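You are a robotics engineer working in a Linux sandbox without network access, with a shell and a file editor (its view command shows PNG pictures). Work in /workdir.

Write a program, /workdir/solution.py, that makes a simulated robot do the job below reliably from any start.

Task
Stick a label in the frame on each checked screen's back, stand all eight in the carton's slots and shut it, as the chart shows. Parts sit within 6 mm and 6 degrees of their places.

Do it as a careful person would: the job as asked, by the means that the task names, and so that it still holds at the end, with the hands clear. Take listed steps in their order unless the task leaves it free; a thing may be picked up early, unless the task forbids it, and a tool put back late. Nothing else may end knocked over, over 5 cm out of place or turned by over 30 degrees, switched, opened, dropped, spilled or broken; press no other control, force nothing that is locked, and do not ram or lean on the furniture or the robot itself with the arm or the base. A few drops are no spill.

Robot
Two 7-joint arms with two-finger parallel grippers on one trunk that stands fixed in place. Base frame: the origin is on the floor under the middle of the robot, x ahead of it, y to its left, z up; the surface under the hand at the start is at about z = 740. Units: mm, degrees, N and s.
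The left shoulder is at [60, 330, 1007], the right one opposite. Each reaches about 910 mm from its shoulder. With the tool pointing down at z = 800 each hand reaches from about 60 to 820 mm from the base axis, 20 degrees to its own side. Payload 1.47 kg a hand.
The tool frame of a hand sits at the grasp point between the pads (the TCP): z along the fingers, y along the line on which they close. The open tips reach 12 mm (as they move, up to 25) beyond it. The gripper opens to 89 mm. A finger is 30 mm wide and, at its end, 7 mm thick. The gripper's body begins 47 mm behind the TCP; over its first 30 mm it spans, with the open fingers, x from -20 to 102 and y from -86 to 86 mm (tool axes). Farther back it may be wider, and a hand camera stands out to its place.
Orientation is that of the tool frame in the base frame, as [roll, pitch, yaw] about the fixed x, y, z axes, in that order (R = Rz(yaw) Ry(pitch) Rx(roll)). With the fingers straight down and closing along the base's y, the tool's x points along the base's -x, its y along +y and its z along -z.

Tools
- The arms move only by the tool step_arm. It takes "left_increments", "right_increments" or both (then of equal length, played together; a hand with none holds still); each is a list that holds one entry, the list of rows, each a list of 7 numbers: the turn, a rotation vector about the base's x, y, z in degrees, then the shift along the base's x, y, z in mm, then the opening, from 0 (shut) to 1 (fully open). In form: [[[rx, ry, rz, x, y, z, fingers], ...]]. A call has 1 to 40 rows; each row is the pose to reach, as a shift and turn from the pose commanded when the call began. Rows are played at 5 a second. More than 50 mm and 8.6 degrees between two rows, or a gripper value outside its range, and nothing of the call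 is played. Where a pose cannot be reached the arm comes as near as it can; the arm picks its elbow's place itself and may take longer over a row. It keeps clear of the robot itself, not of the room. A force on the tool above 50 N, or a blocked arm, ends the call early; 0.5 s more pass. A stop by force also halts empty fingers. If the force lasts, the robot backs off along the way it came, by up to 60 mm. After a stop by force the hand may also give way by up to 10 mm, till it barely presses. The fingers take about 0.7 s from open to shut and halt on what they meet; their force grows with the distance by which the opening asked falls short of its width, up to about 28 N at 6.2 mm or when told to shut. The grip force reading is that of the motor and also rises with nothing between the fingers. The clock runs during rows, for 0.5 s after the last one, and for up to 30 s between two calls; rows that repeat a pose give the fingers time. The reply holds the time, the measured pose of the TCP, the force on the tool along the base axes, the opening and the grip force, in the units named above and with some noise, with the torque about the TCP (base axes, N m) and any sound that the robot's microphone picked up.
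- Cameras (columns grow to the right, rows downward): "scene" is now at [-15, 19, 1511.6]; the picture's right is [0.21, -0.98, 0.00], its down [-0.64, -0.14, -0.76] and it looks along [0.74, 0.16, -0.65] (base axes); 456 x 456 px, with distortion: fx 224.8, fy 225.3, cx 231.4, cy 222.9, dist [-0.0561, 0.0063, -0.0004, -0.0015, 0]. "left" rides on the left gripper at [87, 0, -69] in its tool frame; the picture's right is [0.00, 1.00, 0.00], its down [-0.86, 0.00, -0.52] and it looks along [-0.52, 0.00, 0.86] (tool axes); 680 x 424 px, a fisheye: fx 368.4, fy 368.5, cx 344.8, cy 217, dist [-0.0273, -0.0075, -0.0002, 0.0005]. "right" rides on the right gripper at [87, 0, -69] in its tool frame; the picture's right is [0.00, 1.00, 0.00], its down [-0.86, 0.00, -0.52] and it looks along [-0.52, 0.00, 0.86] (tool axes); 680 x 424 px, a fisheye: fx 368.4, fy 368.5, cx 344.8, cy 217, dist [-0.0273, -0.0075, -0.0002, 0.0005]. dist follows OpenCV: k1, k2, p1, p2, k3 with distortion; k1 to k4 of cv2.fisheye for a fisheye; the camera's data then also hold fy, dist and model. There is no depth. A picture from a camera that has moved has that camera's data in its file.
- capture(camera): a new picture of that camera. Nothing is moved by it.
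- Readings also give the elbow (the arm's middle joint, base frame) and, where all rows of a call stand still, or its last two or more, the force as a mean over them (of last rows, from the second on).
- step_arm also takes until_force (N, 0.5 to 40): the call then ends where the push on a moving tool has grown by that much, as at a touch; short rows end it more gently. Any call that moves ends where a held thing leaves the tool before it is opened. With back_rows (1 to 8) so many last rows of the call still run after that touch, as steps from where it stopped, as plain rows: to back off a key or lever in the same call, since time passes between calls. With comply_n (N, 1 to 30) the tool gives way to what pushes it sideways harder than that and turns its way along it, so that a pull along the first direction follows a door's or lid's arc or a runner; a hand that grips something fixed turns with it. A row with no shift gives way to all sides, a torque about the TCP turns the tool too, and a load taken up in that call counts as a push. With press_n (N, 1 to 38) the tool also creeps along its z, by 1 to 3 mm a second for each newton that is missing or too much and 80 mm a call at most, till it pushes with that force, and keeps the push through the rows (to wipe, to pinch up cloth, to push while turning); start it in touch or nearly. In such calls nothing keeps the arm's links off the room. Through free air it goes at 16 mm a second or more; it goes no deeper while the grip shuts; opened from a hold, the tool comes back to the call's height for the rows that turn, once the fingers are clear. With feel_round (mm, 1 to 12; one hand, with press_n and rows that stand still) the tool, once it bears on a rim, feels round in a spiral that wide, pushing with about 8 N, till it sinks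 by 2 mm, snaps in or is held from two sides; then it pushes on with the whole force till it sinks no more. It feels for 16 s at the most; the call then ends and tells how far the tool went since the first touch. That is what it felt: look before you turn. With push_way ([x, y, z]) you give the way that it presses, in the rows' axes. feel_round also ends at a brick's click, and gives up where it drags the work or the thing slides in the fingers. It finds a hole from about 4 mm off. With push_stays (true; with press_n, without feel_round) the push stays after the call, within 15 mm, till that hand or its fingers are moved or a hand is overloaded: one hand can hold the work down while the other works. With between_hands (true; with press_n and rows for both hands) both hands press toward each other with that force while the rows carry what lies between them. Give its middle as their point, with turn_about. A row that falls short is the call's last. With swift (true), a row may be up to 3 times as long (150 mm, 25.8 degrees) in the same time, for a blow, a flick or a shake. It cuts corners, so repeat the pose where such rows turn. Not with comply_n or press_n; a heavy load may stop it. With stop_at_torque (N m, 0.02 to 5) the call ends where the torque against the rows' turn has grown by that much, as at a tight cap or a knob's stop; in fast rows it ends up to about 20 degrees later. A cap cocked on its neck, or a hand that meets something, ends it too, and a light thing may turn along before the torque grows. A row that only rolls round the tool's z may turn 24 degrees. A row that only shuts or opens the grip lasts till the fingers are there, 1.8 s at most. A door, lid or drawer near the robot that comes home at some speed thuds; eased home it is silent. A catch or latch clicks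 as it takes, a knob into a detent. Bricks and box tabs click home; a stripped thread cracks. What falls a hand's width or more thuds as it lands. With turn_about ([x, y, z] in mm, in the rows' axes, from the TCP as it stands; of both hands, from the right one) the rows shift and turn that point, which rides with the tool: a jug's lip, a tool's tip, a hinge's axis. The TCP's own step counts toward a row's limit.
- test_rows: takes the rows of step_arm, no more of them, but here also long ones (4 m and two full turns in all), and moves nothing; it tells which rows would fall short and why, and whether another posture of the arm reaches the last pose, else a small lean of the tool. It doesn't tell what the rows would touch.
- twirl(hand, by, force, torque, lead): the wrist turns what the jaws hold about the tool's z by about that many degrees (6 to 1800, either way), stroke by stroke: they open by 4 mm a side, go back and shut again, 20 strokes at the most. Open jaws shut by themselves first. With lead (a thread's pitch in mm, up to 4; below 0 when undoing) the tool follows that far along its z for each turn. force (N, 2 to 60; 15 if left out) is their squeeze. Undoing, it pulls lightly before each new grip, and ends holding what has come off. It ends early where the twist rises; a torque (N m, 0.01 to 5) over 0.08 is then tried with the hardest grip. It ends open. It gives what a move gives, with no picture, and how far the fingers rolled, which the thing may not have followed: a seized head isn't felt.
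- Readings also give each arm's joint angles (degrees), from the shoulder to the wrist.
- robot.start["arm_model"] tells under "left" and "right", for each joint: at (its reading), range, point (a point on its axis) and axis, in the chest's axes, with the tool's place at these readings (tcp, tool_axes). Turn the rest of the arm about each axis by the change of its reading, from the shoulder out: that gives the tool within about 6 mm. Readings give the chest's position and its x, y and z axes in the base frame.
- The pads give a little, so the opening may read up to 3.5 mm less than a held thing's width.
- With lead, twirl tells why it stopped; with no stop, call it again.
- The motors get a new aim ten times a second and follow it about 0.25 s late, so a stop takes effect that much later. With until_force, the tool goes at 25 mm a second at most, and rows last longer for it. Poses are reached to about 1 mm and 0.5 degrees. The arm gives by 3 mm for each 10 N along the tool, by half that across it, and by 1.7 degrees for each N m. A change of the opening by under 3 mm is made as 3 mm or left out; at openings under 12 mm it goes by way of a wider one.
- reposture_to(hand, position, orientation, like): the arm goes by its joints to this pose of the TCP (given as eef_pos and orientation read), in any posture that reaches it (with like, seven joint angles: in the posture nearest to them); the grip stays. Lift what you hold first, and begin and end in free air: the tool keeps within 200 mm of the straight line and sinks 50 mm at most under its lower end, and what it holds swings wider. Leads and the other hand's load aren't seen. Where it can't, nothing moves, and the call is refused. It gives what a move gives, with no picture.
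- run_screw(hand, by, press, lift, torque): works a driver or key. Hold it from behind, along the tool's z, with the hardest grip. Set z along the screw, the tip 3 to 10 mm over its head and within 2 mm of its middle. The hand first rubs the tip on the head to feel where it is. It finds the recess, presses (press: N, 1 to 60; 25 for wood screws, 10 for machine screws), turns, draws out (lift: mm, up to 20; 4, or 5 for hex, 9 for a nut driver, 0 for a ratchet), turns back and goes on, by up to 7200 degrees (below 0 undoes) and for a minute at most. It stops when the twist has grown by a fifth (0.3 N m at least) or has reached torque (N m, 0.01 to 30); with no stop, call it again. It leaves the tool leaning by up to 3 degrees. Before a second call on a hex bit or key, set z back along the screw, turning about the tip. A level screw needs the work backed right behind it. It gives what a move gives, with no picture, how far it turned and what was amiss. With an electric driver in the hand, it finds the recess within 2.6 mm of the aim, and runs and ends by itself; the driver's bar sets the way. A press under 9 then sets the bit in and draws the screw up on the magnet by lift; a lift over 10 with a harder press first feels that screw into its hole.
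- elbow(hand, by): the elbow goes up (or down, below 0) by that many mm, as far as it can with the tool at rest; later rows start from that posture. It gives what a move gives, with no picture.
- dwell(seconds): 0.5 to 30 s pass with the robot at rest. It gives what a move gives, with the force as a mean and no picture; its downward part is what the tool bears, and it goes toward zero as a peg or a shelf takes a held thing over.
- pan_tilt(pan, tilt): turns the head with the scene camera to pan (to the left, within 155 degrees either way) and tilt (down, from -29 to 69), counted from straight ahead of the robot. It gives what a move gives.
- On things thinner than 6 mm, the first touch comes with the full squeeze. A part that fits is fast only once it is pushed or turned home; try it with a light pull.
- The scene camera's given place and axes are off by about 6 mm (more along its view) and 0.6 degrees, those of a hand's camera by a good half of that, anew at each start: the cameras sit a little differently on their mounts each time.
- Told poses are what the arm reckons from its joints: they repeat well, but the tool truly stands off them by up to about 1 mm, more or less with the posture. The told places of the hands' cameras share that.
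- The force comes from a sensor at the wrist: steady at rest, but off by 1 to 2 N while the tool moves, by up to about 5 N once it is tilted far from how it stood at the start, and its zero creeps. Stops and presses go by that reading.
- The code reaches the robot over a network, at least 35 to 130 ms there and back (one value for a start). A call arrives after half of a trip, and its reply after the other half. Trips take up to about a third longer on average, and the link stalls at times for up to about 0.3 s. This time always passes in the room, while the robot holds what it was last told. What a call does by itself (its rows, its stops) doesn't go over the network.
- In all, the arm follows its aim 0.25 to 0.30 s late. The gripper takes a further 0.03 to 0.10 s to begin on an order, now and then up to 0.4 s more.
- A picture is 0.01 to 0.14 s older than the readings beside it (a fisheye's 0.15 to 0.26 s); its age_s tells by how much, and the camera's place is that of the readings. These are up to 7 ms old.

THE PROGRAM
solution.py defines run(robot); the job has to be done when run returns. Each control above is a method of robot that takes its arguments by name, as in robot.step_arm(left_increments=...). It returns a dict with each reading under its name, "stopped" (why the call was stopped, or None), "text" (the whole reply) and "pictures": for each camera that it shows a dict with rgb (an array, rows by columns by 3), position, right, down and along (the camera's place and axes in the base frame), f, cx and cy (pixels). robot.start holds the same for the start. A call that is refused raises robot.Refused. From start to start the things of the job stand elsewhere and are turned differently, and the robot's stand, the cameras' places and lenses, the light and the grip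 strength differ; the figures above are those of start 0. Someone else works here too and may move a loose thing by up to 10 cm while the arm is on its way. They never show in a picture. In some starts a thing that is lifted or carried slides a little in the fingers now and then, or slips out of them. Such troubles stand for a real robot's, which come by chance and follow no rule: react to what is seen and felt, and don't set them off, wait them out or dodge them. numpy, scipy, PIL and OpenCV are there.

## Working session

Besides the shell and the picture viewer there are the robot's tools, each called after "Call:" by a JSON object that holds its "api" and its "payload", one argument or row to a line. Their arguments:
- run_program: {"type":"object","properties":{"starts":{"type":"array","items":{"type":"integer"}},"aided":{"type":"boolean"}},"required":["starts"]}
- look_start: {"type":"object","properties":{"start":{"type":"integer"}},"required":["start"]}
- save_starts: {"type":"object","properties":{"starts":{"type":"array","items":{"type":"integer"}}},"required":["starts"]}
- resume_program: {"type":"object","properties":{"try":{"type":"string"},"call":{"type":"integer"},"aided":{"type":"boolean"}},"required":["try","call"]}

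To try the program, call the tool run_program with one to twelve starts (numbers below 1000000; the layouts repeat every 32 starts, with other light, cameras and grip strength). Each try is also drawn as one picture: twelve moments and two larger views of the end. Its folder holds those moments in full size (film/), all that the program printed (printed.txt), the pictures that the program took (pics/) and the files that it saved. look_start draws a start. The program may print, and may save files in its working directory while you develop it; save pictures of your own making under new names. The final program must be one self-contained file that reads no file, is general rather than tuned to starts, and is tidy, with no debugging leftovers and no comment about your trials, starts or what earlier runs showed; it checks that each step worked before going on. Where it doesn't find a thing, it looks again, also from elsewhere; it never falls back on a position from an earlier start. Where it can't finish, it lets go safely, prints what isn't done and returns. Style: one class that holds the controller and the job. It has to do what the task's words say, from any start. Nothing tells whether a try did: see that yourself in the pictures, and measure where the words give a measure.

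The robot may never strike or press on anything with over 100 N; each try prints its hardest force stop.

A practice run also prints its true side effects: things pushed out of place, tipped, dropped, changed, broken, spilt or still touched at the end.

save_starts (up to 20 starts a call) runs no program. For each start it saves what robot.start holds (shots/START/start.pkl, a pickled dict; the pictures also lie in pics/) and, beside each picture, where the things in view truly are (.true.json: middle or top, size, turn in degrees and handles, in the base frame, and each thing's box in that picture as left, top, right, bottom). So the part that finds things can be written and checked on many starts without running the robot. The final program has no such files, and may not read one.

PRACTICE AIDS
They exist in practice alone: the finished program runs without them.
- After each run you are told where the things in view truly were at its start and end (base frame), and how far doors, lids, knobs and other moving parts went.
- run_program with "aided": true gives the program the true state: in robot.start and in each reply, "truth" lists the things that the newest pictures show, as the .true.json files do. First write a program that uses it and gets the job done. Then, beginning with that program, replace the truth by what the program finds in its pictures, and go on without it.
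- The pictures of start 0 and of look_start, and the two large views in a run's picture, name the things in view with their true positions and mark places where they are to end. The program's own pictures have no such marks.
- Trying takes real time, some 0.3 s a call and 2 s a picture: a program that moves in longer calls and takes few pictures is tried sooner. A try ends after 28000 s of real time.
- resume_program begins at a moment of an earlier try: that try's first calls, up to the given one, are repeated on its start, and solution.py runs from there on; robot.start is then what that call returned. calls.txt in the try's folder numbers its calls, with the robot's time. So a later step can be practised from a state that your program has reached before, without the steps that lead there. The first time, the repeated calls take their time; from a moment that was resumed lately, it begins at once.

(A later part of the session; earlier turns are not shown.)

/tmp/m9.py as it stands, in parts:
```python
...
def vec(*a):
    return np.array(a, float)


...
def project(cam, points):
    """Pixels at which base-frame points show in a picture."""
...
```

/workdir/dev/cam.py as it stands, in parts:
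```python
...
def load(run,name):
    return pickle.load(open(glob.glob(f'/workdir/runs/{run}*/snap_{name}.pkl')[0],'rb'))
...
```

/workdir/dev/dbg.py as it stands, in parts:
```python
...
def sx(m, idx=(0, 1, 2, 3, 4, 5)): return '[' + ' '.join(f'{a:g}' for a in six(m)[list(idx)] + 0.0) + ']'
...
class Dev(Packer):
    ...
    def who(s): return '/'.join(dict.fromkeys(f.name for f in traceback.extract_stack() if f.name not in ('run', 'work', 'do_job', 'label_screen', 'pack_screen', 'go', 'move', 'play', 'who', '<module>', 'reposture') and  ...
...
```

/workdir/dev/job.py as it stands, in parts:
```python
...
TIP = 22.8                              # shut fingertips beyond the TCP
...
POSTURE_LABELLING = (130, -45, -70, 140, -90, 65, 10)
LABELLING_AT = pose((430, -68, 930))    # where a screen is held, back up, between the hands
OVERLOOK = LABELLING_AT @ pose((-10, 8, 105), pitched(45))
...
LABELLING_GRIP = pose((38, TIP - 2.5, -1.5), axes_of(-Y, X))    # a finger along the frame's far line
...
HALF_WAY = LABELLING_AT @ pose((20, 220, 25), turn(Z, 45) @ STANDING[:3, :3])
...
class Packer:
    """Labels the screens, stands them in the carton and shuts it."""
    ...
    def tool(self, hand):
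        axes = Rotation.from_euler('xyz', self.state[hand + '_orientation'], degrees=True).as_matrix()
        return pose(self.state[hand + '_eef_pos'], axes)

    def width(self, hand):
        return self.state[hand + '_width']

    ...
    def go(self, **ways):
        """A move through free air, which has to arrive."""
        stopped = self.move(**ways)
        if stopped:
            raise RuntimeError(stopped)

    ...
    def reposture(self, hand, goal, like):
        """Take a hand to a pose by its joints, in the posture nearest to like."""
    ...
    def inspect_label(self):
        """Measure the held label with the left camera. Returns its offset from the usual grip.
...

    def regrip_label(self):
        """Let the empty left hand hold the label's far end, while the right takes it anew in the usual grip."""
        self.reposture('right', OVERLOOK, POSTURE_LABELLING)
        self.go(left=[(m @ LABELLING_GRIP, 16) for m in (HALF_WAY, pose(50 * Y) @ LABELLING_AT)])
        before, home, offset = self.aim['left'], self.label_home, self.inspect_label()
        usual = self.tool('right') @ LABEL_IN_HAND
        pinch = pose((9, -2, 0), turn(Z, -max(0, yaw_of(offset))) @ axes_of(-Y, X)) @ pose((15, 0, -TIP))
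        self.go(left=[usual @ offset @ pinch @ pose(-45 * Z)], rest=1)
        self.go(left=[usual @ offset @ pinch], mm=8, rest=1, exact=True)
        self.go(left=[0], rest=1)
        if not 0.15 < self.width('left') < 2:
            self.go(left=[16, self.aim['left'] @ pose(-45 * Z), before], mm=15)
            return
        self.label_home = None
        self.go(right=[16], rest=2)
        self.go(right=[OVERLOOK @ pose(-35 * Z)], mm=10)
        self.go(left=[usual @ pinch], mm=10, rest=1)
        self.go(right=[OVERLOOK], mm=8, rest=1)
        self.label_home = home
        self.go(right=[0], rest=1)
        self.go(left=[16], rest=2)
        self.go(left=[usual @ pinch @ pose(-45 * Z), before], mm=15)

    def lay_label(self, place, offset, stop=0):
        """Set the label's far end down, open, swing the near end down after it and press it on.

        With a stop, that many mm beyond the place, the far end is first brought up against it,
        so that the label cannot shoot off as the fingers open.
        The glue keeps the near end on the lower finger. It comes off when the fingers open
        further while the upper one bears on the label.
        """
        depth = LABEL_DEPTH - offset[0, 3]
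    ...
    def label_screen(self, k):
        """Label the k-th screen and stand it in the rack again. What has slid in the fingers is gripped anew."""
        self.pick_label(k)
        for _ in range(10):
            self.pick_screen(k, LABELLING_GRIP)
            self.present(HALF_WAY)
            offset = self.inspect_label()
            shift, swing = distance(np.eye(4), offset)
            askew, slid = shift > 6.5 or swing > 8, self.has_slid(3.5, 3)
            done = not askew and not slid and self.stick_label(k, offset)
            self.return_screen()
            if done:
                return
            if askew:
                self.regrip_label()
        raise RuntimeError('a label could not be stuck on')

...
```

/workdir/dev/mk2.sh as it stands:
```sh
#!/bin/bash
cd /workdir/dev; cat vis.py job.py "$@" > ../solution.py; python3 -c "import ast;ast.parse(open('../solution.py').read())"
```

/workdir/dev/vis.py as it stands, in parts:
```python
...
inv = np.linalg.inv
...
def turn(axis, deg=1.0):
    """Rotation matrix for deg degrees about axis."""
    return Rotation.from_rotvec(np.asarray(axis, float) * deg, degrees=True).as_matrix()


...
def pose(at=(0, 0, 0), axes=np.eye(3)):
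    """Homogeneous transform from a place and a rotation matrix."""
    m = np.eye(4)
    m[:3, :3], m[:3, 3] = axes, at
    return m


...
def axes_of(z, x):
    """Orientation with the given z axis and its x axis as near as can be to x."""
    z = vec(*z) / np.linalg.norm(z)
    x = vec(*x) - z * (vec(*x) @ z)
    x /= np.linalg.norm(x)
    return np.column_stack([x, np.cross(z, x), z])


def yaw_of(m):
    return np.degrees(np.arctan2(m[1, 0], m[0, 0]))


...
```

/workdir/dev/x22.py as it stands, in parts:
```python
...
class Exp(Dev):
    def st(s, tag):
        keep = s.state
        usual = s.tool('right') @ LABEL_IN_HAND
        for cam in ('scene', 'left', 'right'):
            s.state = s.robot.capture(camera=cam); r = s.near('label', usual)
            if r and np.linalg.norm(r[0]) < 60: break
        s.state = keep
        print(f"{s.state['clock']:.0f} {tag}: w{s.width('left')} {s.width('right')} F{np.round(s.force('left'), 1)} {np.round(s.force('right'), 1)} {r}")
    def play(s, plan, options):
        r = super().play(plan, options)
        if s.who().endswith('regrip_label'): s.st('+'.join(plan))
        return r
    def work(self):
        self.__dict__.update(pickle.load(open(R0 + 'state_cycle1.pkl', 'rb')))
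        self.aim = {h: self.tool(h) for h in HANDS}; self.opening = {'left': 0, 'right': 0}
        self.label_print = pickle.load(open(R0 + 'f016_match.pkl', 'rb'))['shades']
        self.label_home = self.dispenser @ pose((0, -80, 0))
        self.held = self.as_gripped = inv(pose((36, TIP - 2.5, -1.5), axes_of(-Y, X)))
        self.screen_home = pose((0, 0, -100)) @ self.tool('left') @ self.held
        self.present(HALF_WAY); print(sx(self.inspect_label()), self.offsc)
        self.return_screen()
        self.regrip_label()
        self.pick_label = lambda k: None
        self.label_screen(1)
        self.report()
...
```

Call:
{"api": "resume_program", "payload": {
  "try": "101_start36",
  "call": 108,
  "aided": true
}}

```text
start 36: the program ran to its end; ended at 315 s after 93 calls; force stops 0; side effects: none; picture: runs/106_start36/film.png
truly, at the start (base frame, mm): checked screen middle [405.0, 230.0, 783.0], turned 0.0 degrees; stock label middle [487.0, -228.0, 815.0], turned -90.0 degrees; checked screen middle [435.0, 230.0, 783.0], turned 0.0 degrees; stock label middle [487.0, -260.0, 815.0], turned -90.0 degrees; checked screen middle [465.0, 230.0, 783.0], turned 0.0 degrees; stock label middle [487.0, -292.0, 815.0], turned -90.0 degrees; checked screen middle [495.0, 230.0, 783.0], turned 0.0 degrees; stock label middle [487.0, -324.0, 815.0], turned -90.0 degrees; checked screen middle [525.0, 230.0, 783.0], turned 0.0 degrees; stock label middle [487.0, -356.0, 815.0], turned -90.0 degrees; checked screen middle [555.0, 230.0, 783.0], turned 0.0 degrees; stock label middle [487.0, -388.0, 815.0], turned -90.0 degrees; checked screen middle [585.0, 230.0, 783.0], turned 0.0 degrees; stock label middle [487.0, -420.0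, 815.0], turned -90.0 degrees; checked screen middle [615.0, 230.0, 783.0], turned 0.0 degrees; stock label middle [487.0, -452.0, 815.0], turned -90.0 degrees
truly, at the end (base frame, mm): checked screen middle [405.0, 230.0, 783.0], turned 0.0 degrees; stock label middle [487.0, -228.0, 815.0], turned -90.0 degrees; checked screen middle [435.0, 233.0, 783.0], turned -1.0 degrees; stock label middle [487.0, -260.0, 815.0], turned -90.0 degrees; checked screen middle [465.0, 230.0, 783.0], turned 0.0 degrees; stock label middle [487.0, -292.0, 815.0], turned -90.0 degrees; checked screen middle [495.0, 230.0, 783.0], turned 0.0 degrees; stock label middle [487.0, -324.0, 815.0], turned -90.0 degrees; checked screen middle [525.0, 230.0, 783.0], turned 0.0 degrees; stock label middle [487.0, -356.0, 815.0], turned -90.0 degrees; checked screen middle [555.0, 230.0, 783.0], turned 0.0 degrees; stock label middle [487.0, -388.0, 815.0], turned -90.0 degrees; checked screen middle [585.0, 230.0, 783.0], turned 0.0 degrees; stock label middle [434.0, 232.0, 790.0], turned -82.0 degrees; checked screen middle [615.0, 242.0, 783.0], turned -90.0 degrees; slotted screen carton left dust flap middle [554.0, 54.0, 837.0], turned to 142.0 degrees (shut 0.0, open 150.0)
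truly, parts that move: slotted screen carton left dust flap turns from 0 (shut) to 150 (open) degrees: 142 at the start, 142 to 142 on the way, 142 at the end; slotted screen carton lid turns from 0 (shut) to 175 (open) degrees: 112 at the start, 112 to 112 on the way, 112 at the end; slotted screen carton right dust flap turns from 0 (shut) to 150 (open) degrees: 142 at the start, 142 to 142 on the way, 142 at the end; slotted screen carton tuck flap turns from 4 (shut) to 90 (open) degrees: 18 at the start, 18 to 18 on the way, 18 at the end
[-8.5 -6.5 0 0 0 37] 0.94073796
!! t=199 k=1 regrip [-8.5 -6.5 37]
205 left: w16.1 0.5 F[-0.2  0.4  0.2] [-0.4  0.   0.2] ([-7.8, -6.6, -0.4], -57.0, 45)
216 left: w16.1 0.5 F[0.2 0.4 0.2] [-0.2 -0.1  0.2] ([-7.8, -6.6, -0.4], -57.0, 45)
218 left: w16.1 0.5 F[-0.1  0.4  0.2] [-0.2 -0.2  0.4] ([-7.8, -6.5, -0.4], -57.0, 45)
219 left: w0.5 0.5 F[0.  0.4 0.4] [-0.3  0.   0.2] ([-7.8, -6.6, -0.2], -57.0, 45)
221 right: w0.5 16.1 F[-0.1  0.5  0.3] [-0.1 -0.   0.3] ([-7.8, -6.6, -0.2], -57.0, 45)
222 right: w0.5 16.1 F[-0.3  0.5  0.2] [-0.1 -0.1  0.4] ([27.1, -4.9, -0.2], -57.0, 45)
224 left: w0.5 16.1 F[ 0.2  0.8 -0.1] [-0.6 -0.1  0.4] ([35.6, 1.3, -0.1], -87.0, 45)
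226 right: w0.5 16.1 F[ 0.2  0.7 -0.2] [-0.4 -0.2  0.3] ([0.1, 1.6, -0.3], -87.0, 45)
227 right: w0.5 0.5 F[-0.   0.6 -0.1] [-0.2  0.   0.4] ([0.1, 1.6, -0.3], -88.0, 45)
228 left: w16.1 0.5 F[ 0.1  0.6 -0.1] [-0.4 -0.   0.3] ([0.2, 1.6, -0.3], -87.0, 45)
!! t=231 k=1/0 regrip_label  ['the left wrist leant on something, up to 4 N'] w 16.1 0.5 at [[468.4, 1.7, 928.6]]
231 left: w16.1 0.5 F[-0.5  0.9  0.1] [-0.6  0.2  0.2] ([0.2, 1.6, -0.3], -87.0, 45)
labels [0.6 -1.4 0.5] rounds 0
low {'match': 0.55, 'SCREEN_TOP': 0.72, 'SCREEN': 0.84} t=315
Not done: 7 screens have no label; the label on screen 1 is off its frame; 8 screens are not in their slots; the dust flaps are not folded in; the lid is not shut.
```

```bash
cd /workdir/dev; python3 - <<'E'
s=open('job.py').read()
def rep(a,b):
    global s
    assert s.count(a)==1,(s.count(a),a)
    s=s.replace(a,b)
a=s.index("    def regrip_label("); b=s.index("    def lay_label(")
s=s[:a]+'''    def regrip_label(self):
        """Let the empty left hand hold the label's far end, while the right takes it anew in the usual grip."""
        raised, back = pose(100 * Z), pose(-45 * Z)
        right, left = raised @ OVERLOOK, raised @ pose(50 * Y) @ LABELLING_AT @ LABELLING_GRIP
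        self.reposture('right', OVERLOOK, POSTURE_LABELLING)
        self.go(right=[right], left=[(HALF_WAY @ LABELLING_GRIP, 16), left])
        home, offset = self.label_home, self.inspect_label()
        usual = self.tool('right') @ LABEL_IN_HAND
        pinch = pose((9, -2, 0), turn(Z, -np.clip(yaw_of(offset), 0, 45)) @ axes_of(-Y, X)) @ pose((15, 0, -TIP))
        self.go(left=[usual @ offset @ pinch @ back], rest=1)
        self.go(left=[usual @ offset @ pinch], mm=8, rest=1, exact=True)
        self.go(left=[0], rest=1)
        if 0.15 < self.width('left') < 2:
            self.label_home = None
            self.go(right=[16], rest=2)
            self.go(right=[right @ back], mm=10)
            self.go(left=[usual @ pinch], mm=10, rest=1)
            self.go(right=[right], mm=8, rest=1)
            self.label_home = home
            self.go(right=[0], rest=1)
        self.go(left=[16], rest=2)
        self.go(left=[self.aim['left'] @ back, left], mm=15)
        self.go(left=[HALF_WAY @ LABELLING_GRIP])

'''+s[b:]
open('job.py','w').write(s)
s=open('x22.py').read()
rep('''        self.regrip_label()
''','''        global LABEL_IN_HAND
        true = LABEL_IN_HAND
        il = self.inspect_label
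        for off in (pose((2, -12, 0), turn(Z, -40)), pose((-3, 8, 0), turn(Z, 50))):
            def fake():
                global LABEL_IN_HAND
                o = il(); LABEL_IN_HAND = true @ off
                return inv(off) @ o
            self.inspect_label = fake
            Packer.regrip_label(self)
            LABEL_IN_HAND = true; self.inspect_label = il
            self.st('made')
            self.regrip_label(); print('was', sx(self.off), self.offsc); self.st('fixed')
''')
rep("        if s.who().endswith('regrip_label'): s.st('+'.join(plan))\n","")
open('x22.py','w').write(s)
E
./mk2.sh dbg.py x22.py
```

```text
(no output)
```

Call:
{"api": "resume_program", "payload": {
  "try": "101_start36",
  "call": 108,
  "aided": true
}}

```text
start 36: the program crashed; ended at 230 s after 32 calls; force stops 0; side effects: lcd label is still touched; picture: runs/107_start36/film.png
truly, at the start (base frame, mm): checked screen middle [405.0, 230.0, 783.0], turned 0.0 degrees; stock label middle [487.0, -228.0, 815.0], turned -90.0 degrees; checked screen middle [435.0, 230.0, 783.0], turned 0.0 degrees; stock label middle [487.0, -260.0, 815.0], turned -90.0 degrees; checked screen middle [465.0, 230.0, 783.0], turned 0.0 degrees; stock label middle [487.0, -292.0, 815.0], turned -90.0 degrees; checked screen middle [495.0, 230.0, 783.0], turned 0.0 degrees; stock label middle [487.0, -324.0, 815.0], turned -90.0 degrees; checked screen middle [525.0, 230.0, 783.0], turned 0.0 degrees; stock label middle [487.0, -356.0, 815.0], turned -90.0 degrees; checked screen middle [555.0, 230.0, 783.0], turned 0.0 degrees; stock label middle [487.0, -388.0, 815.0], turned -90.0 degrees; checked screen middle [585.0, 230.0, 783.0], turned 0.0 degrees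; stock label middle [487.0, -420.0, 815.0], turned -90.0 degrees; checked screen middle [615.0, 230.0, 783.0], turned 0.0 degrees; stock label middle [487.0, -452.0, 815.0], turned -90.0 degrees
truly, at the end (base frame, mm): checked screen middle [405.0, 230.0, 783.0], turned 0.0 degrees; stock label middle [487.0, -228.0, 815.0], turned -90.0 degrees; checked screen middle [435.0, 230.0, 783.0], turned 84.0 degrees; stock label middle [487.0, -260.0, 815.0], turned -90.0 degrees; checked screen middle [465.0, 230.0, 783.0], turned 0.0 degrees; stock label middle [487.0, -292.0, 815.0], turned -90.0 degrees; checked screen middle [495.0, 230.0, 783.0], turned 0.0 degrees; stock label middle [487.0, -324.0, 815.0], turned -90.0 degrees; checked screen middle [525.0, 230.0, 783.0], turned 0.0 degrees; stock label middle [487.0, -356.0, 815.0], turned -90.0 degrees; stock label middle [487.0, -388.0, 815.0], turned -90.0 degrees; checked screen middle [585.0, 230.0, 783.0], turned 0.0 degrees; stock label middle [446.0, -71.0, 1108.0], turned -117.0 degrees; checked screen middle [615.0, 230.0, 783.0], turned 0.0 degrees; stock label middle [412.0, 216.0, 765.0], turned -90.0 degrees; slotted screen carton right dust flap middle [554.0, -153.0, 837.0], turned to 142.0 degrees (shut 0.0, open 150.0)
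truly, parts that move: slotted screen carton left dust flap turns from 0 (shut) to 150 (open) degrees: 142 at the start, 142 to 142 on the way, 142 at the end; slotted screen carton right dust flap turns from 0 (shut) to 150 (open) degrees: 142 at the start, 142 to 142 on the way, 142 at the end; slotted screen carton tuck flap turns from 4 (shut) to 90 (open) degrees: 18 at the start, 18 to 18 on the way, 18 at the end
[-8.7 -6.7 0 0 0 37] 0.94289595
!! t=230 k=1/0 regrip_label the left arm fell short [] w 16.1 0.5 at [[468.4, -89.1, 1085.9]]
Traceback (most recent call last):
  File "solution.py", line 1159, in run
    Exp(robot).work()
    ~~~~~~~~~~~~~~~^^
  File "solution.py", line 1151, in work
    Packer.regrip_label(self)
    ~~~~~~~~~~~~~~~~~~~^^^^^^
  File "solution.py", line 736, in regrip_label
    self.go(left=[self.aim['left'] @ back, left], mm=15)
    ~~~~~~~^^^^^^^^^^^^^^^^^^^^^^^^^^^^^^^^^^^^^^^^^^^^^
  File "solution.py", line 441, in go
    raise RuntimeError(stopped)
RuntimeError: the left arm fell short
```

```bash
cd /workdir/dev; python3 - <<'E'
s=open('x22.py').read()
a=s.index("        global LABEL_IN_HAND\n        true"); b=s.index("        self.pick_label = lambda")
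s=s[:a]+'''        self.regrip_label(); self.st('fixed')
        for off in (pose((2, -15, 0), turn(Z, -44)), pose((-3, 9, 0), turn(Z, 55))):
            self.make(off); self.st('made')
            self.regrip_label(); print('was', sx(self.off), self.offsc); self.st('fixed')
'''+s[b:]
s=s.replace("    def work(self):\n",'''    def make(self, off):
        raised, back = pose(100 * Z), pose(-45 * Z)
        right, left = raised @ OVERLOOK, raised @ pose(50 * Y) @ LABELLING_AT @ LABELLING_GRIP
        self.go(right=[right], left=[(HALF_WAY @ LABELLING_GRIP, 16), left])
        home, offset = self.label_home, self.inspect_label()
        usual = self.tool('right') @ LABEL_IN_HAND
        pinch = pose((9, -2, 0), turn(Z, -np.clip(yaw_of(off), 0, 45)) @ axes_of(-Y, X)) @ pose((15, 0, -TIP))
        self.go(left=[usual @ offset @ pinch @ back], rest=1)
        self.go(left=[usual @ offset @ pinch], mm=8, rest=1, exact=True)
        self.go(left=[0], rest=1)
        self.label_home = None
        self.go(right=[16], rest=2)
        self.go(right=[right @ back], mm=10)
        self.go(left=[usual @ off @ pinch], mm=10, rest=1)
        self.go(right=[right], mm=8, rest=1)
        self.label_home = home
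        self.go(right=[0], rest=1)
        self.go(left=[16], rest=2)
        self.go(left=[self.aim['left'] @ back, left], mm=15)
        self.go(left=[HALF_WAY @ LABELLING_GRIP])
    def work(self):
''')
open('x22.py','w').write(s)
E
./mk2.sh dbg.py x22.py
```

```text
(no output)
```

Call:
{"api": "resume_program", "payload": {
  "try": "101_start36",
  "call": 108,
  "aided": true
}}

```text
start 36: the program ran to its end; ended at 459 s after 165 calls; force stops 0; side effects: none; picture: runs/108_start36/film.png
truly, at the start (base frame, mm): checked screen middle [405.0, 230.0, 783.0], turned 0.0 degrees; stock label middle [487.0, -228.0, 815.0], turned -90.0 degrees; checked screen middle [435.0, 230.0, 783.0], turned 0.0 degrees; stock label middle [487.0, -260.0, 815.0], turned -90.0 degrees; checked screen middle [465.0, 230.0, 783.0], turned 0.0 degrees; stock label middle [487.0, -292.0, 815.0], turned -90.0 degrees; checked screen middle [495.0, 230.0, 783.0], turned 0.0 degrees; stock label middle [487.0, -324.0, 815.0], turned -90.0 degrees; checked screen middle [525.0, 230.0, 783.0], turned 0.0 degrees; stock label middle [487.0, -356.0, 815.0], turned -90.0 degrees; checked screen middle [555.0, 230.0, 783.0], turned 0.0 degrees; stock label middle [487.0, -388.0, 815.0], turned -90.0 degrees; checked screen middle [585.0, 230.0, 783.0], turned 0.0 degrees; stock label middle [487.0, -420.0, 815.0], turned -90.0 degrees; checked screen middle [615.0, 230.0, 783.0], turned 0.0 degrees; stock label middle [487.0, -452.0, 815.0], turned -90.0 degrees
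truly, at the end (base frame, mm): checked screen middle [405.0, 230.0, 783.0], turned 0.0 degrees; stock label middle [487.0, -228.0, 815.0], turned -90.0 degrees; checked screen middle [435.0, 232.0, 783.0], turned 0.0 degrees; stock label middle [487.0, -260.0, 815.0], turned -90.0 degrees; checked screen middle [465.0, 230.0, 783.0], turned 0.0 degrees; stock label middle [487.0, -292.0, 815.0], turned -90.0 degrees; checked screen middle [495.0, 230.0, 783.0], turned 0.0 degrees; stock label middle [487.0, -324.0, 815.0], turned -90.0 degrees; checked screen middle [525.0, 230.0, 783.0], turned 0.0 degrees; stock label middle [487.0, -356.0, 815.0], turned -90.0 degrees; checked screen middle [555.0, 230.0, 783.0], turned 0.0 degrees; stock label middle [487.0, -388.0, 815.0], turned -90.0 degrees; checked screen middle [585.0, 230.0, 783.0], turned 0.0 degrees; stock label middle [434.0, 232.0, 790.0], turned 88.0 degrees; checked screen middle [615.0, 230.0, 783.0], turned 0.0 degrees; slotted screen carton left dust flap middle [554.0, 54.0, 837.0], turned to 142.0 degrees (shut 0.0, open 150.0)
truly, parts that move: slotted screen carton left dust flap turns from 0 (shut) to 150 (open) degrees: 142 at the start, 142 to 142 on the way, 142 at the end; slotted screen carton right dust flap turns from 0 (shut) to 150 (open) degrees: 142 at the start, 142 to 142 on the way, 142 at the end; slotted screen carton tuck flap turns from 4 (shut) to 90 (open) degrees: 18 at the start, 18 to 18 on the way, 18 at the end; slotted screen carton lid turns from 0 (shut) to 175 (open) degrees: 112 at the start, 112 to 112 on the way, 112 at the end
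[-8.5 -6.5 0 0 0 37.5] 0.93686295
!! t=197 k=1 regrip [-8.5 -6.5 37.5]
234 fixed: w16.1 0.5 F[0.3 0.1 0.1] [-0.3 -0.1  0.3] ([0.6, -0.7, 0.1], -88.0, 45)
263 made: w16.1 0.5 F[0.3 0.  0.3] [-0.5 -0.4  0.2] ([3.0, -14.9, 0.0], -124.0, 45)
!! t=263 k=1 regrip [0.8 -1.3 2]
was [2.4 -14.9 0 0 0 -44.5] 0.96316403
298 fixed: w16.1 0.5 F[0.1 0.2 0.3] [-0.1 -0.1  0.6] ([-0.2, 1.6, -0.2], -91.0, 45)
328 made: w16.1 0.5 F[-0.2  0.1  0.1] [-0.6  0.   0. ] ([-4.4, 9.2, -0.5], -45.0, 45)
!! t=328 k=1 regrip [-0.5 0.3 -1]
was [-3.7 8.5 0 0 0 54] 0.9648989
363 fixed: w16.1 0.5 F[0.7 0.  0.4] [-0.3  0.1  0. ] ([0.8, 0.6, 0.2], -90.0, 45)
labels [-0.2 -1.8 0] rounds 1
low {'match': 0.29, 'SCREEN_TOP': 0.7, 'SCREEN': 0.8} t=459
Not done: 7 screens have no label; the label on screen 1 is off its frame; 8 screens are not in their slots; the dust flaps are not folded in; the lid is not shut.
```

```bash
cd /workdir/dev; ./mk2.sh dbg.py; df -h /workdir | tail -1; du -sh /workdir/runs
```

```text
/dev/vda        252G  6.8G   75G   9% /
5.3G	/workdir/runs
```

Call:
{"api": "run_program", "payload": {
  "starts": [36,97,99,103],
  "aided": true
}}

```text
start 36: the program ran to its end; ended at 1352 s after 832 calls; force stops 0; side effects: none; picture: runs/109_start36/film.png
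truly, at the start (base frame, mm): checked screen middle [405.0, 230.0, 783.0], turned 0.0 degrees; stock label middle [487.0, -228.0, 815.0], turned -90.0 degrees; checked screen middle [435.0, 230.0, 783.0], turned 0.0 degrees; stock label middle [487.0, -260.0, 815.0], turned -90.0 degrees; checked screen middle [465.0, 230.0, 783.0], turned 0.0 degrees; stock label middle [487.0, -292.0, 815.0], turned -90.0 degrees; checked screen middle [495.0, 230.0, 783.0], turned 0.0 degrees; stock label middle [487.0, -324.0, 815.0], turned -90.0 degrees; checked screen middle [525.0, 230.0, 783.0], turned 0.0 degrees; stock label middle [487.0, -356.0, 815.0], turned -90.0 degrees; checked screen middle [555.0, 230.0, 783.0], turned 0.0 degrees; stock label middle [487.0, -388.0, 815.0], turned -90.0 degrees; checked screen middle [585.0, 230.0, 783.0], turned 0.0 degrees; stock label middle [487.0, -420.0, 815.0], turned -90.0 degrees; checked screen middle [615.0, 230.0, 783.0], turned 0.0 degrees; stock label middle [487.0, -452.0, 815.0], turned -90.0 degrees
truly, at the end (base frame, mm): checked screen middle [610.0, -51.0, 781.0], turned 9.0 degrees; stock label middle [505.0, -49.0, 789.0], turned 89.0 degrees; checked screen middle [595.0, -50.0, 781.0], turned 2.0 degrees; stock label middle [518.0, -49.0, 789.0], turned -93.0 degrees; checked screen middle [580.0, -50.0, 781.0], turned 3.0 degrees; stock label middle [533.0, -49.0, 787.0], turned 90.0 degrees; checked screen middle [565.0, -49.0, 781.0], turned 3.0 degrees; stock label middle [548.0, -50.0, 790.0], turned -90.0 degrees; checked screen middle [550.0, -50.0, 781.0], turned 3.0 degrees; stock label middle [563.0, -48.0, 790.0], turned -90.0 degrees; checked screen middle [535.0, -49.0, 781.0],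 turned 3.0 degrees; checked screen middle [520.0, -50.0, 781.0], turned 2.0 degrees; checked screen middle [506.0, -49.0, 781.0], turned 3.0 degrees; slotted screen carton left dust flap middle [555.0, 17.0, 824.0], turned to 1.0 degrees (shut 0.0, open 150.0); slotted screen carton lid middle [558.0, -50.0, 826.0], turned to -0.0 degrees (shut 0.0, open 175.0); slotted screen carton tuck flap middle [490.0, -50.0, 815.0], turned to 4.5 degrees (shut 4.0, open 90.0)
truly, parts that move: slotted screen carton left dust flap turns from 0 (shut) to 150 (open) degrees: 1 at the start, 1 to 1 on the way, 1 at the end; slotted screen carton lid turns from 0 (shut) to 175 (open) degrees: -0 at the start, -0 to -0 on the way, -0 at the end; slotted screen carton tuck flap turns from 4 (shut) to 90 (open) degrees: 4.5 at the start, 4.5 to 4.5 on the way, 4.5 at the end
!! t=266 k=2/0 has_slid/inspect_screen slide [-5.1 0 0.2]
!! t=292 k=2/0 pick_screen row 7 (left hand): the held thing left the tool; the [] w 0.0 0.5 at [[465.3, 192.6, 896.6]]
!! t=639 k=5/0 has_slid/inspect_screen slide [-7.1 0.1 0]
!! t=1129 k=8/4 pick_screen row 5 (left hand): the held thing left the tool; the [] w 0.0 31.7 at [[525.4, 190.1, 895.2]]
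labels [-0.5 0.2 0.5] [-0.7 -0.8 -2] [0.5 -0.7 -1] [-0.8 0 1] [-0.5 0.7 1] [0 -2 -1.5] [-1 -0.5 1] [-0.5 -0.7 -1.5] rounds 12111111
low {'MAT': 1.0, 'other': 0.85, 'RACK_ROW': 0.79, 'LABEL_ROW': 0.99, 'LABEL': 1.0, 'SCREEN_TOP': 0.37, 'match': 0.96, 'SCREEN': 0.77} t=1352
All eight screens are labelled and packed, and the carton is shut.

start 97: the program ran to its end; ended at 1556 s after 923 calls; force stops 0; side effects: none; picture: runs/109_start97/film.png
truly, at the start (base frame, mm): checked screen middle [355.0, 430.0, 783.0], turned 0.0 degrees; stock label middle [437.0, -28.0, 815.0], turned -90.0 degrees; checked screen middle [385.0, 430.0, 783.0], turned 0.0 degrees; stock label middle [437.0, -60.0, 815.0], turned -90.0 degrees; checked screen middle [415.0, 430.0, 783.0], turned 0.0 degrees; stock label middle [437.0, -92.0, 815.0], turned -90.0 degrees; checked screen middle [445.0, 430.0, 783.0], turned 0.0 degrees; stock label middle [437.0, -124.0, 815.0], turned -90.0 degrees; checked screen middle [475.0, 430.0, 783.0], turned 0.0 degrees; stock label middle [437.0, -156.0, 815.0], turned -90.0 degrees; checked screen middle [505.0, 430.0, 783.0], turned 0.0 degrees; stock label middle [437.0, -188.0, 815.0], turned -90.0 degrees; checked screen middle [535.0, 430.0, 783.0], turned 0.0 degrees; stock label middle [437.0, -220.0, 815.0], turned -90.0 degrees; checked screen middle [565.0, 430.0, 783.0], turned 0.0 degrees; stock label middle [437.0, -252.0, 815.0], turned -90.0 degrees
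truly, at the end (base frame, mm): checked screen middle [355.0, 438.0, 783.0], turned -1.0 degrees; stock label middle [564.0, 431.0, 791.0], turned 90.0 degrees; checked screen middle [384.0, 436.0, 783.0], turned -1.0 degrees; stock label middle [534.0, 432.0, 791.0], turned 90.0 degrees; checked screen middle [415.0, 431.0, 783.0], turned -1.0 degrees; checked screen middle [445.0, 430.0, 783.0], turned 180.0 degrees; checked screen middle [475.0, 431.0, 783.0], turned 179.0 degrees; stock label middle [443.0, 432.0, 791.0], turned 82.0 degrees; checked screen middle [505.0, 430.0, 783.0], turned 0.0 degrees; checked screen middle [535.0, 432.0, 783.0], turned 0.0 degrees; stock label middle [383.0, 435.0, 792.0], turned -85.0 degrees; checked screen middle [565.0, 431.0, 783.0], turned -170.0 degrees; stock label middle [353.0, 437.0, 791.0], turned 87.0 degrees; slotted screen carton left dust flap middle [503.0, 218.0, 834.0], turned to 28.0 degrees (shut 0.0, open 150.0); slotted screen carton right dust flap middle [505.0, 46.0, 836.0], turned to 142.6 degrees (shut 0.0, open 150.0); labelling chart middle [756.0, -201.0, 873.0], turned -97.0 degrees
truly, parts that move: slotted screen carton left dust flap turns from 0 (shut) to 150 (open) degrees: 28 at the start, 28 to 28 on the way, 28 at the end; slotted screen carton right dust flap turns from 0 (shut) to 150 (open) degrees: 142.6 at the start, 142.6 to 142.6 on the way, 142.6 at the end
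!! t=158 k=1/0 has_slid/inspect_screen slide [3.9 -5 5.3]
!! t=407 k=3/0 has_slid/inspect_screen slide [-0.6 -24.7 0.1]
!! t=1008 k=8/0 stow_screen/lower_screen row 4 (left hand): F changed by as much as was asked [] w 2.6 31.7 at [[559.6, 111.0, 907.5]]
!! t=1067 k=8/0 stow_screen/lower_screen row 4 (left hand): F changed by as much as was asked [] w 2.6 31.7 at [[560.0, 110.7, 907.6]]
!! t=1125 k=8/0 stow_screen/lower_screen row 4 (left hand): F changed by as much as was asked [] w 2.6 31.7 at [[559.9, 107.5, 909.1]]
!! t=1150 k=8/0 return_screen/lower_screen row 18 (left hand): F changed by as much as was aske [] w 2.6 31.7 at [[356.7, 395.4, 839.4]]
!! t=1183 k=8/0 stow_screen/lower_screen row 4 (left hand): F changed by as much as was asked [] w 2.6 31.7 at [[559.5, 113.3, 907.8]]
!! t=1242 k=8/0 stow_screen/lower_screen row 4 (left hand): F changed by as much as was asked [] w 2.6 31.7 at [[561.8, 110.7, 907.6]]
!! t=1290 k=8/0 has_slid/inspect_screen slide [2.6 -5.8 5.2]
!! t=1301 k=8/0 stow_screen/lower_screen row 3 (left hand): F changed by as much as was asked [] w 2.6 31.7 at [[560.3, 108.7, 911.2]]
!! t=1311 k=8/0 stow_screen/inspect_scre slide [2.6 -6 5.1]
!! t=1357 k=8/0 stow_screen/lower_screen row 4 (left hand): F changed by as much as was asked [] w 2.6 31.7 at [[560.7, 108.7, 908.7]]
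!! t=1413 k=8/0 stow_screen/lower_screen row 4 (left hand): F changed by as much as was asked [] w 2.6 31.7 at [[561.0, 114.3, 909.4]]
!! t=1470 k=8/0 stow_screen/lower_screen row 2 (left hand): F changed by as much as was asked [] w 2.6 31.7 at [[561.1, 111.6, 916.0]]
!! t=1480 k=8/0 stow_screen/inspect_scre slide [-1.2 -4.4 1.6]
!! t=1516 k=8/0 has_slid/inspect_screen slide [1.8 -4.1 3.7]
!! t=1527 k=8/0 stow_screen/lower_screen row 4 (left hand): F changed by as much as was asked [] w 2.6 31.7 at [[561.1, 109.8, 907.4]]
Stopped: a screen does not go into its slot.
labels [1 -0.8 -1.5] [0.5 0 0.5] [0.1 -2 -1.5] [-1.8 -0.7 0] [-1.5 -0.6 0.5] [-1.2 -0.7 -1.5] [-0.1 -1 -2] [-0.3 -0.2 -2] rounds 11112111
low {'MAT': 0.96, 'other': 0.79, 'RACK_ROW': 0.7, 'LABEL_ROW': 1.0, 'LABEL': 0.91, 'SCREEN_TOP': 0.54, 'match': 0.94, 'SCREEN': 0.31} t=1556
Not done: 8 screens are not in their slots; the dust flaps are not folded in; the lid is not shut.

start 99: the program ran to its end; ended at 1258 s after 782 calls; force stops 0; side effects: none; picture: runs/109_start99/film.png
truly, at the start (base frame, mm): checked screen middle [455.0, 380.0, 783.0], turned 0.0 degrees; stock label middle [537.0, -78.0, 815.0], turned -90.0 degrees; checked screen middle [485.0, 380.0, 783.0], turned 0.0 degrees; stock label middle [537.0, -110.0, 815.0], turned -90.0 degrees; checked screen middle [515.0, 380.0, 783.0], turned 0.0 degrees; stock label middle [537.0, -142.0, 815.0], turned -90.0 degrees; checked screen middle [545.0, 380.0, 783.0], turned 0.0 degrees; stock label middle [537.0, -174.0, 815.0], turned -90.0 degrees; checked screen middle [575.0, 380.0, 783.0], turned 0.0 degrees; stock label middle [537.0, -206.0, 815.0], turned -90.0 degrees; checked screen middle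 [605.0, 380.0, 783.0], turned 0.0 degrees; stock label middle [537.0, -238.0, 815.0], turned -90.0 degrees; checked screen middle [635.0, 380.0, 783.0], turned 0.0 degrees; stock label middle [537.0, -270.0, 815.0], turned -90.0 degrees; checked screen middle [665.0, 380.0, 783.0], turned 0.0 degrees; stock label middle [537.0, -302.0, 815.0], turned -90.0 degrees
truly, at the end (base frame, mm): checked screen middle [660.0, 99.0, 781.0], turned 167.0 degrees; stock label middle [554.0, 100.0, 790.0], turned 90.0 degrees; checked screen middle [645.0, 100.0, 781.0], turned 166.0 degrees; stock label middle [568.0, 101.0, 789.0], turned 90.0 degrees; checked screen middle [629.0, 101.0, 781.0], turned 164.0 degrees; stock label middle [583.0, 100.0, 789.0], turned -93.0 degrees; checked screen middle [616.0, 99.0, 781.0], turned 166.0 degrees; stock label middle [598.0, 101.0, 790.0], turned -90.0 degrees; checked screen middle [600.0, 100.0, 781.0], turned 167.0 degrees; stock label middle [614.0, 100.0, 789.0], turned -34.0 degrees; checked screen middle [584.0, 101.0, 781.0], turned 166.0 degrees; checked screen middle [570.0, 100.0, 781.0], turned 167.0 degrees; checked screen middle [556.0, 100.0, 781.0], turned 167.0 degrees; slotted screen carton left dust flap middle [605.0, 166.0, 824.0], turned to 1.0 degrees (shut 0.0, open 150.0); slotted screen carton lid middle [607.0, 100.0, 826.0], turned to -0.0 degrees (shut 0.0, open 175.0); slotted screen carton tuck flap middle [540.0, 100.0, 815.0], turned to 4.5 degrees (shut 4.0, open 90.0)
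truly, parts that move: slotted screen carton left dust flap turns from 0 (shut) to 150 (open) degrees: 1 at the start, 1 to 1 on the way, 1 at the end; slotted screen carton lid turns from 0 (shut) to 175 (open) degrees: -0 at the start, -0 to -0 on the way, -0 at the end; slotted screen carton tuck flap turns from 4 (shut) to 90 (open) degrees: 4.5 at the start, 4.5 to 4.5 on the way, 4.5 at the end
labels [0 -0.8 -1.5] [-0.2 -1 -1] [-0.8 0.8 0] [-0.7 -0.5 0.5] [-1.3 0.4 0.5] [0.3 -0.5 0.5] [-1 0 -0.5] [-1 0.8 -1] rounds 14111111
low {'MAT': 0.89, 'other': 0.83, 'RACK_ROW': 0.74, 'LABEL_ROW': 0.8, 'LABEL': 0.93, 'SCREEN_TOP': 0.58, 'match': 0.95, 'SCREEN': 0.66} t=1258
All eight screens are labelled and packed, and the carton is shut.

start 103: the program ran to its end; ended at 1241 s after 772 calls; force stops 0; side effects: none; picture: runs/109_start103/film.png
truly, at the start (base frame, mm): checked screen middle [405.0, 380.0, 783.0], turned 0.0 degrees; stock label middle [487.0, -78.0, 815.0], turned -90.0 degrees; checked screen middle [435.0, 380.0, 783.0], turned 0.0 degrees; stock label middle [487.0, -110.0, 815.0], turned -90.0 degrees; checked screen middle [465.0, 380.0, 783.0], turned 0.0 degrees; stock label middle [487.0, -142.0, 815.0], turned -90.0 degrees; checked screen middle [495.0, 380.0, 783.0], turned 0.0 degrees; stock label middle [487.0, -174.0, 815.0], turned -90.0 degrees; checked screen middle [525.0, 380.0, 783.0], turned 0.0 degrees; stock label middle [487.0, -206.0, 815.0], turned -90.0 degrees; checked screen middle [555.0, 380.0, 783.0], turned 0.0 degrees; stock label middle [487.0, -238.0, 815.0], turned -90.0 degrees; checked screen middle [585.0, 380.0, 783.0], turned 0.0 degrees; stock label middle [487.0, -270.0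, 815.0], turned -90.0 degrees; checked screen middle [615.0, 380.0, 783.0], turned 0.0 degrees; stock label middle [487.0, -302.0, 815.0], turned -90.0 degrees
truly, at the end (base frame, mm): checked screen middle [610.0, 99.0, 781.0], turned 1.0 degrees; stock label middle [504.0, 99.0, 791.0], turned -90.0 degrees; checked screen middle [595.0, 99.0, 781.0], turned 1.0 degrees; stock label middle [518.0, 99.0, 790.0], turned 89.0 degrees; checked screen middle [580.0, 98.0, 781.0], turned 1.0 degrees; stock label middle [533.0, 99.0, 790.0], turned -90.0 degrees; checked screen middle [565.0, 98.0, 781.0], turned 1.0 degrees; stock label middle [548.0, 99.0, 790.0], turned -99.0 degrees; checked screen middle [550.0, 99.0, 781.0], turned 1.0 degrees; checked screen middle [535.0, 99.0, 781.0], turned 1.0 degrees; checked screen middle [520.0, 100.0, 781.0], turned 1.0 degrees; checked screen middle [505.0, 100.0, 781.0], turned 1.0 degrees; slotted screen carton left dust flap middle [555.0, 165.0, 824.0], turned to 1.0 degrees (shut 0.0, open 150.0); slotted screen carton lid middle [557.0, 99.0, 826.0], turned to -0.0 degrees (shut 0.0, open 175.0); slotted screen carton tuck flap middle [490.0, 99.0, 815.0], turned to 4.5 degrees (shut 4.0, open 90.0); slotted screen carton right dust flap middle [555.0, 33.0, 824.0], turned to 1.0 degrees (shut 0.0, open 150.0)
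truly, parts that move: slotted screen carton left dust flap turns from 0 (shut) to 150 (open) degrees: 1 at the start, 1 to 1 on the way, 1 at the end; slotted screen carton lid turns from 0 (shut) to 175 (open) degrees: -0 at the start, -0 to -0 on the way, -0 at the end; slotted screen carton tuck flap turns from 4 (shut) to 90 (open) degrees: 4.5 at the start, 4.5 to 4.5 on the way, 4.5 at the end; slotted screen carton right dust flap turns from 0 (shut) to 150 (open) degrees: 1 at the start, 1 to 1 on the way, 1 at the end
labels [0.1 -0.7 0.5] [0.5 -0.2 0.5] [0.5 0.5 -1.5] [0 -0.5 -0.5] [0 0.8 1] [-0.3 0.2 1.5] [0.7 0.8 -0.5] [0 1 -0.5] rounds 31111111
low {'MAT': 0.89, 'other': 0.75, 'RACK_ROW': 0.8, 'LABEL_ROW': 0.96, 'LABEL': 0.93, 'SCREEN_TOP': 0.42, 'match': 0.94, 'SCREEN': 0.76} t=1241
All eight screens are labelled and packed, and the carton is shut.
```

```bash
cd /workdir/runs/109_start97; ls | head -5; ls film; ls pics | wc -l; grep -n "t=40[0-9]\|t=39[0-9]\|t=38[0-9]\|t=41[0-9]\|t=42[0-9]" -A1 log.txt | grep -v "^--" | cut -c1-190 | head -60
```

```text
calls.txt
f001_MAT.pkl
f002_other.pkl
f003_MAT.pkl
f004_RACK_ROW.pkl
00_0s.png
01_42s.png
02_87s.png
03_140s.png
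04_225s.png
05_348s.png
06_566s.png
07_698s.png
08_865s.png
09_1065s.png
10_1317s.png
11_1556s.png
186
258:t=380.3 pick_label right [417.1, -156.3, 855.2] err [0 -0.2 -0.3 0.2 -0.1 -0.1] F [ 0.28 -0.57  0.04] w 0.3 q [102, -44, -72, 162, -112, 58, 23]
259:t=382.4 pick_label right [416.6, -156.4, 946.1] err [-0.1 0.1 -0.8 0.2 -0.1 -0.1] F [ 0.7 -0.6  0. ] w 0.3 q [93, -55, -53, 160, -93, 65, 6]
260:t=383.5 pick_screen repost left err [0 -0.3 0.2 -0.1 0 -0.2] [-14, -19, -1, 131, 0, 68, -105]
261:t=385.3 pick_screen left [380.3, 418.4, 883.2] err [-0.4 0.9 -0.2 0.1 0 0.3] F [-0.03  0.46 -0.32] w 15.8 q [-13, -20, -2, 152, -1, 48, -106]
262-  fit 30 SCREEN_TOP [444.5 429.7 783 69.1 -69.5 -69.6] share 0.66
263:t=387.0 pick_screen left [445.5, 391.5, 856.1] err [0.2 0.3 -0.3 0 0 0.1] F [0.  0.8 0. ] w 15.8 q [-10, -5, 1, 143, 0, 42, -100]
264:t=389.8 pick_screen left [445.4, 392.1, 802.8] err [-0.4 0.4 0.5 0 0 0] F [-0.2  0.1  0.3] w 15.8 q [-10, 3, 1, 145, 0, 32, -99]
265:t=391.2 pick_screen left [445.2, 392.1, 802.7] err [-0.4 0.6 0.6 -0.1 0.1 0] F [-0.46  0.37  0.11] w 2.6 q [-10, 3, 1, 145, 0, 32, -99]
266:t=393.2 pick_screen left [445.7, 392.3, 903.6] err [-0.6 0.1 -0.3 0 0.1 0] F [-0.2  0.1 -0.2] w 2.6 q [-10, -10, 1, 139, 0, 51, -100]
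267:t=394.6 present repost right err [0.1 -0.3 -0.4 0.1 -0.2 0.2] [112, -42, -48, 140, -78, 72, 6]
268:t=399.6 present left [467.6, -48.4, 928.3] err [0 -0.2 0.1 0 -0.1 -0.1] F [-1.9 -2.  -2.4] w 2.6 q [-7, 25, 28, 128, 102, 71, -64]
269:t=401.8 inspect_label left [490.3, -22.3, 985.1] err [-0.3 -0.3 0 0 0.1 0] F [-2.49 -1.53 -2.13] w 2.6 q [-9, 18, 26, 126, 98, 75, -100]
270-  match 31 [0.5 -0.5 0 0 0 -0.5] score 0.95
271:t=404.0 inspect_label left [467.6, -47.9, 928.3] err [0 -0.2 -0.4 0.3 -0.2 0.2] F [-2.1 -2.  -2.3] w 2.6 q [-6, 25, 27, 128, 102, 71, -64]
272:t=405.3 has_slid/inspect_screen right [420.9, -60.5, 1034.9] err [-0.5 0.6 0.7 0.1 0.1 -0.1] F [ 0.34 -0.37  0.06] w 0.3 q [111, -42, -48, 140, -78, 72, 6]
273-  fit 32 SCREEN [428.3 -64.5 930.5 -1.7 0.8 -1.1] share 0.31
274:t=406.9 has_slid/inspect_screen right [406.2, -70.2, 1044.9] err [-0.2 0.8 0.9 0.1 0.1 -0.1] F [-0.13 -0.58 -0.02] w 0.3 q [109, -45, -44, 141, -77, 75, 5]
275-  fit 33 SCREEN [427.7 -91.1 930 0.8 0.5 0] share 0.88
277:t=410.4 return_screen/park_right right [430.3, -200.0, 1019.7] err [0 0 0.4 0.1 0.2 -0.2] F [ 0.4 -0.2 -0.4] w 0.3 q [90, -69, -45, 156, -85, 75, -10]
278:t=415.1 return_screen left [445.1, 392.0, 957.5] err [-0.6 0.1 -0.2 0 -0.1 -0.3] F [-0.1  0.  -0.9] w 2.6 q [-8, -14, -1, 134, 0, 61, -99]
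279:t=416.1 return_screen/lower_screen left [445.0, 391.6, 917.0] err [-0.2 0.2 0.3 0 0 -0.2] F [-0.3  0.5 -0.7] w 2.6 q [-8, -12, -2, 138, 0, 54, -99]
280:t=416.9 return_screen/lower_screen left [444.8, 391.6, 915.9] err [-0.2 0.4 -0.6 0 0.1 0.3] F [-0.2  0.3 -0.6] w 2.6 q [-8, -12, -2, 138, 0, 54, -99]
281:t=421.2 return_screen/lower_screen left [445.0, 391.6, 828.4] err [-0.2 0.2 -0.1 0 0 0.2] F [-0.6  0.4 -0.6] w 2.6 q [-7, -1, -2, 144, 0, 37, -100]
282:t=422.4 return_screen/lower_screen left [445.0, 391.6, 828.4] err [-0.2 0.2 -0.1 0 0.1 0.2] F [-0.39  0.4  -0.18] w 7.9 q [-7, -1, -2, 144, 0, 37, -100]
283:t=424.0 return_screen/lower_screen/raise_hand left [445.2, 391.6, 879.1] err [-0.2 0 -0.8 0.1 0 0.2] F [-0.4  0.5 -0.1] w 7.9 q [-7, -8, -2, 141, 0, 47, -99]
284:t=425.0 return_screen/raise_hand left [445.3, 391.6, 938.7] err [-0.2 -0.1 -0.4 0.1 0 0.2] F [-0.6  0.9 -0.1] w 7.9 q [-7, -13, -2, 136, 0, 58, -99]
285:t=426.2 pick_screen repost left err [-0.6 0.4 -0.2 -0.1 0.1 0] [-14, -20, -1, 131, 0, 69, -105]
286:t=428.0 pick_screen left [382.0, 417.5, 882.7] err [0.5 -0.8 0.3 -0.1 0.1 0] F [ 0.01  0.38 -0.46] w 15.8 q [-13, -20, -2, 151, -1, 48, -105]
287-  fit 34 SCREEN_TOP [446.5 430 783 69.6 -69.3 -68.9] share 0.54
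288:t=429.8 pick_screen left [448.8, 391.1, 855.2] err [1 -0.6 0.6 0.1 -0.1 0.2] F [-0.3  0.5  0.1] w 15.8 q [-10, -5, 2, 142, 0, 42, -99]
289-t=432.6 pick_screen left [448.3, 392.3, 803.6] err [-0.2 -0.1 -0.3 0.1 -0.1 -0.3] F [-0.2  0.4  0. ] w 15.8 q [-10, 3, 1, 145, 0, 32, -99]
```

View /workdir/runs/109_start97/film.png

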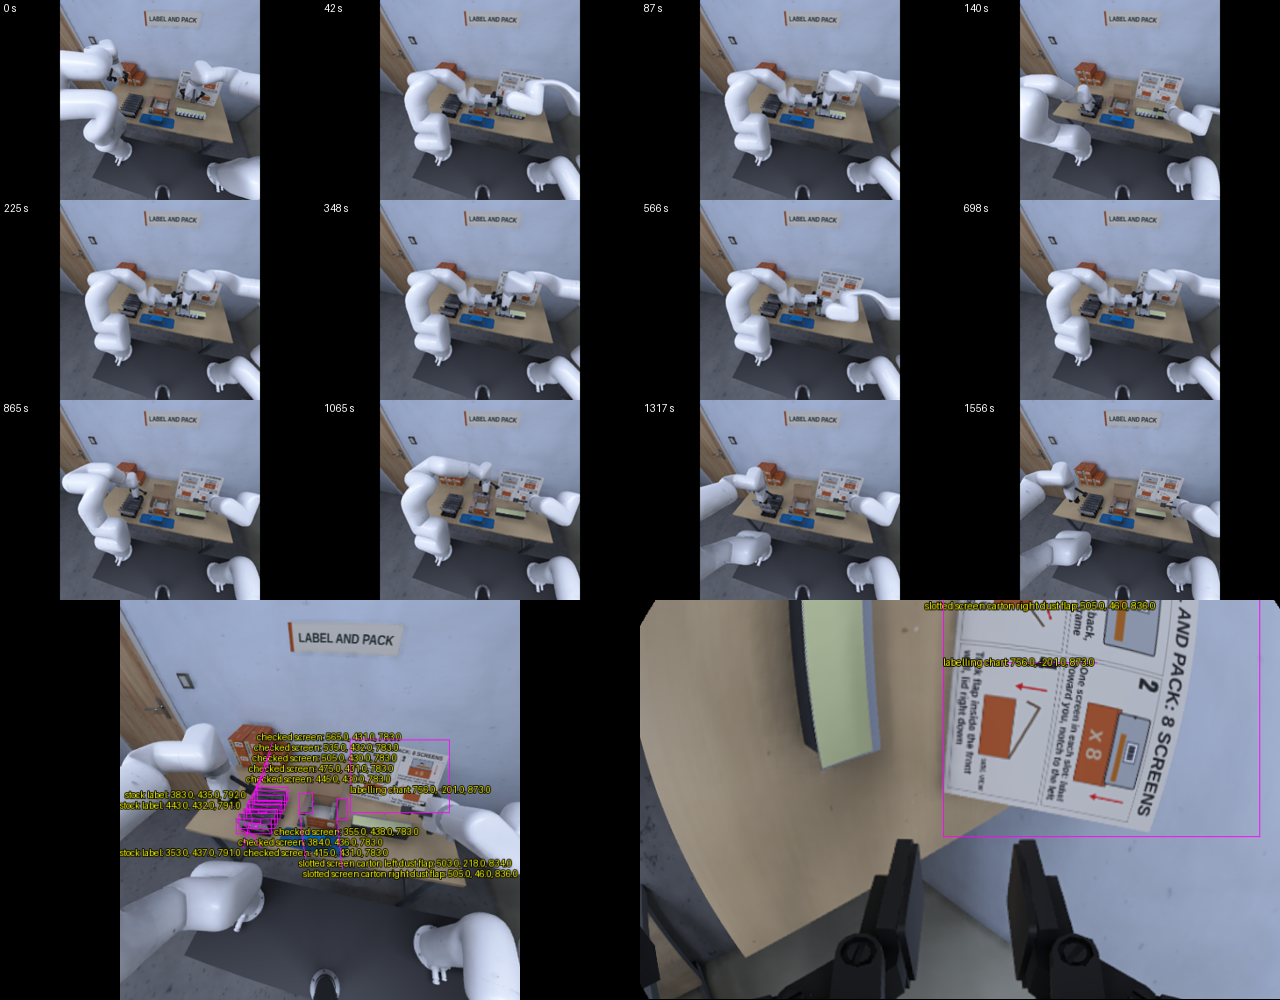

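```bash
cd /workdir/runs/109_start97; cat > /tmp/t2.py <<'E'
import sys,pickle,glob,time; sys.path.insert(0,'/tmp')
from m9 import *
ims=[]
for f in sorted(glob.glob('f0[0-4]*_SCREEN.pkl')):
    d=pickle.load(open(f,'rb')); cam=d['cam']
    uv=project(cam,vec(505,245,836)).astype(int)
    im=np.ascontiguousarray(cam['rgb']).copy(); cv2.circle(im,tuple(uv),4,(0,255,0),1)
    cv2.putText(im,f[:4],(10,30),0,1,(255,0,0),2); ims.append(cv2.resize(im,(510,318)))
ims=ims[:12]; ims+= [ims[0]*0]*(-len(ims)%3)
cv2.imwrite('/tmp/a.png',np.vstack([np.hstack(ims[i:i+3]) for i in range(0,len(ims),3)])[...,::-1])
E
python3 /tmp/t2.py
```

```text
(no output)
```

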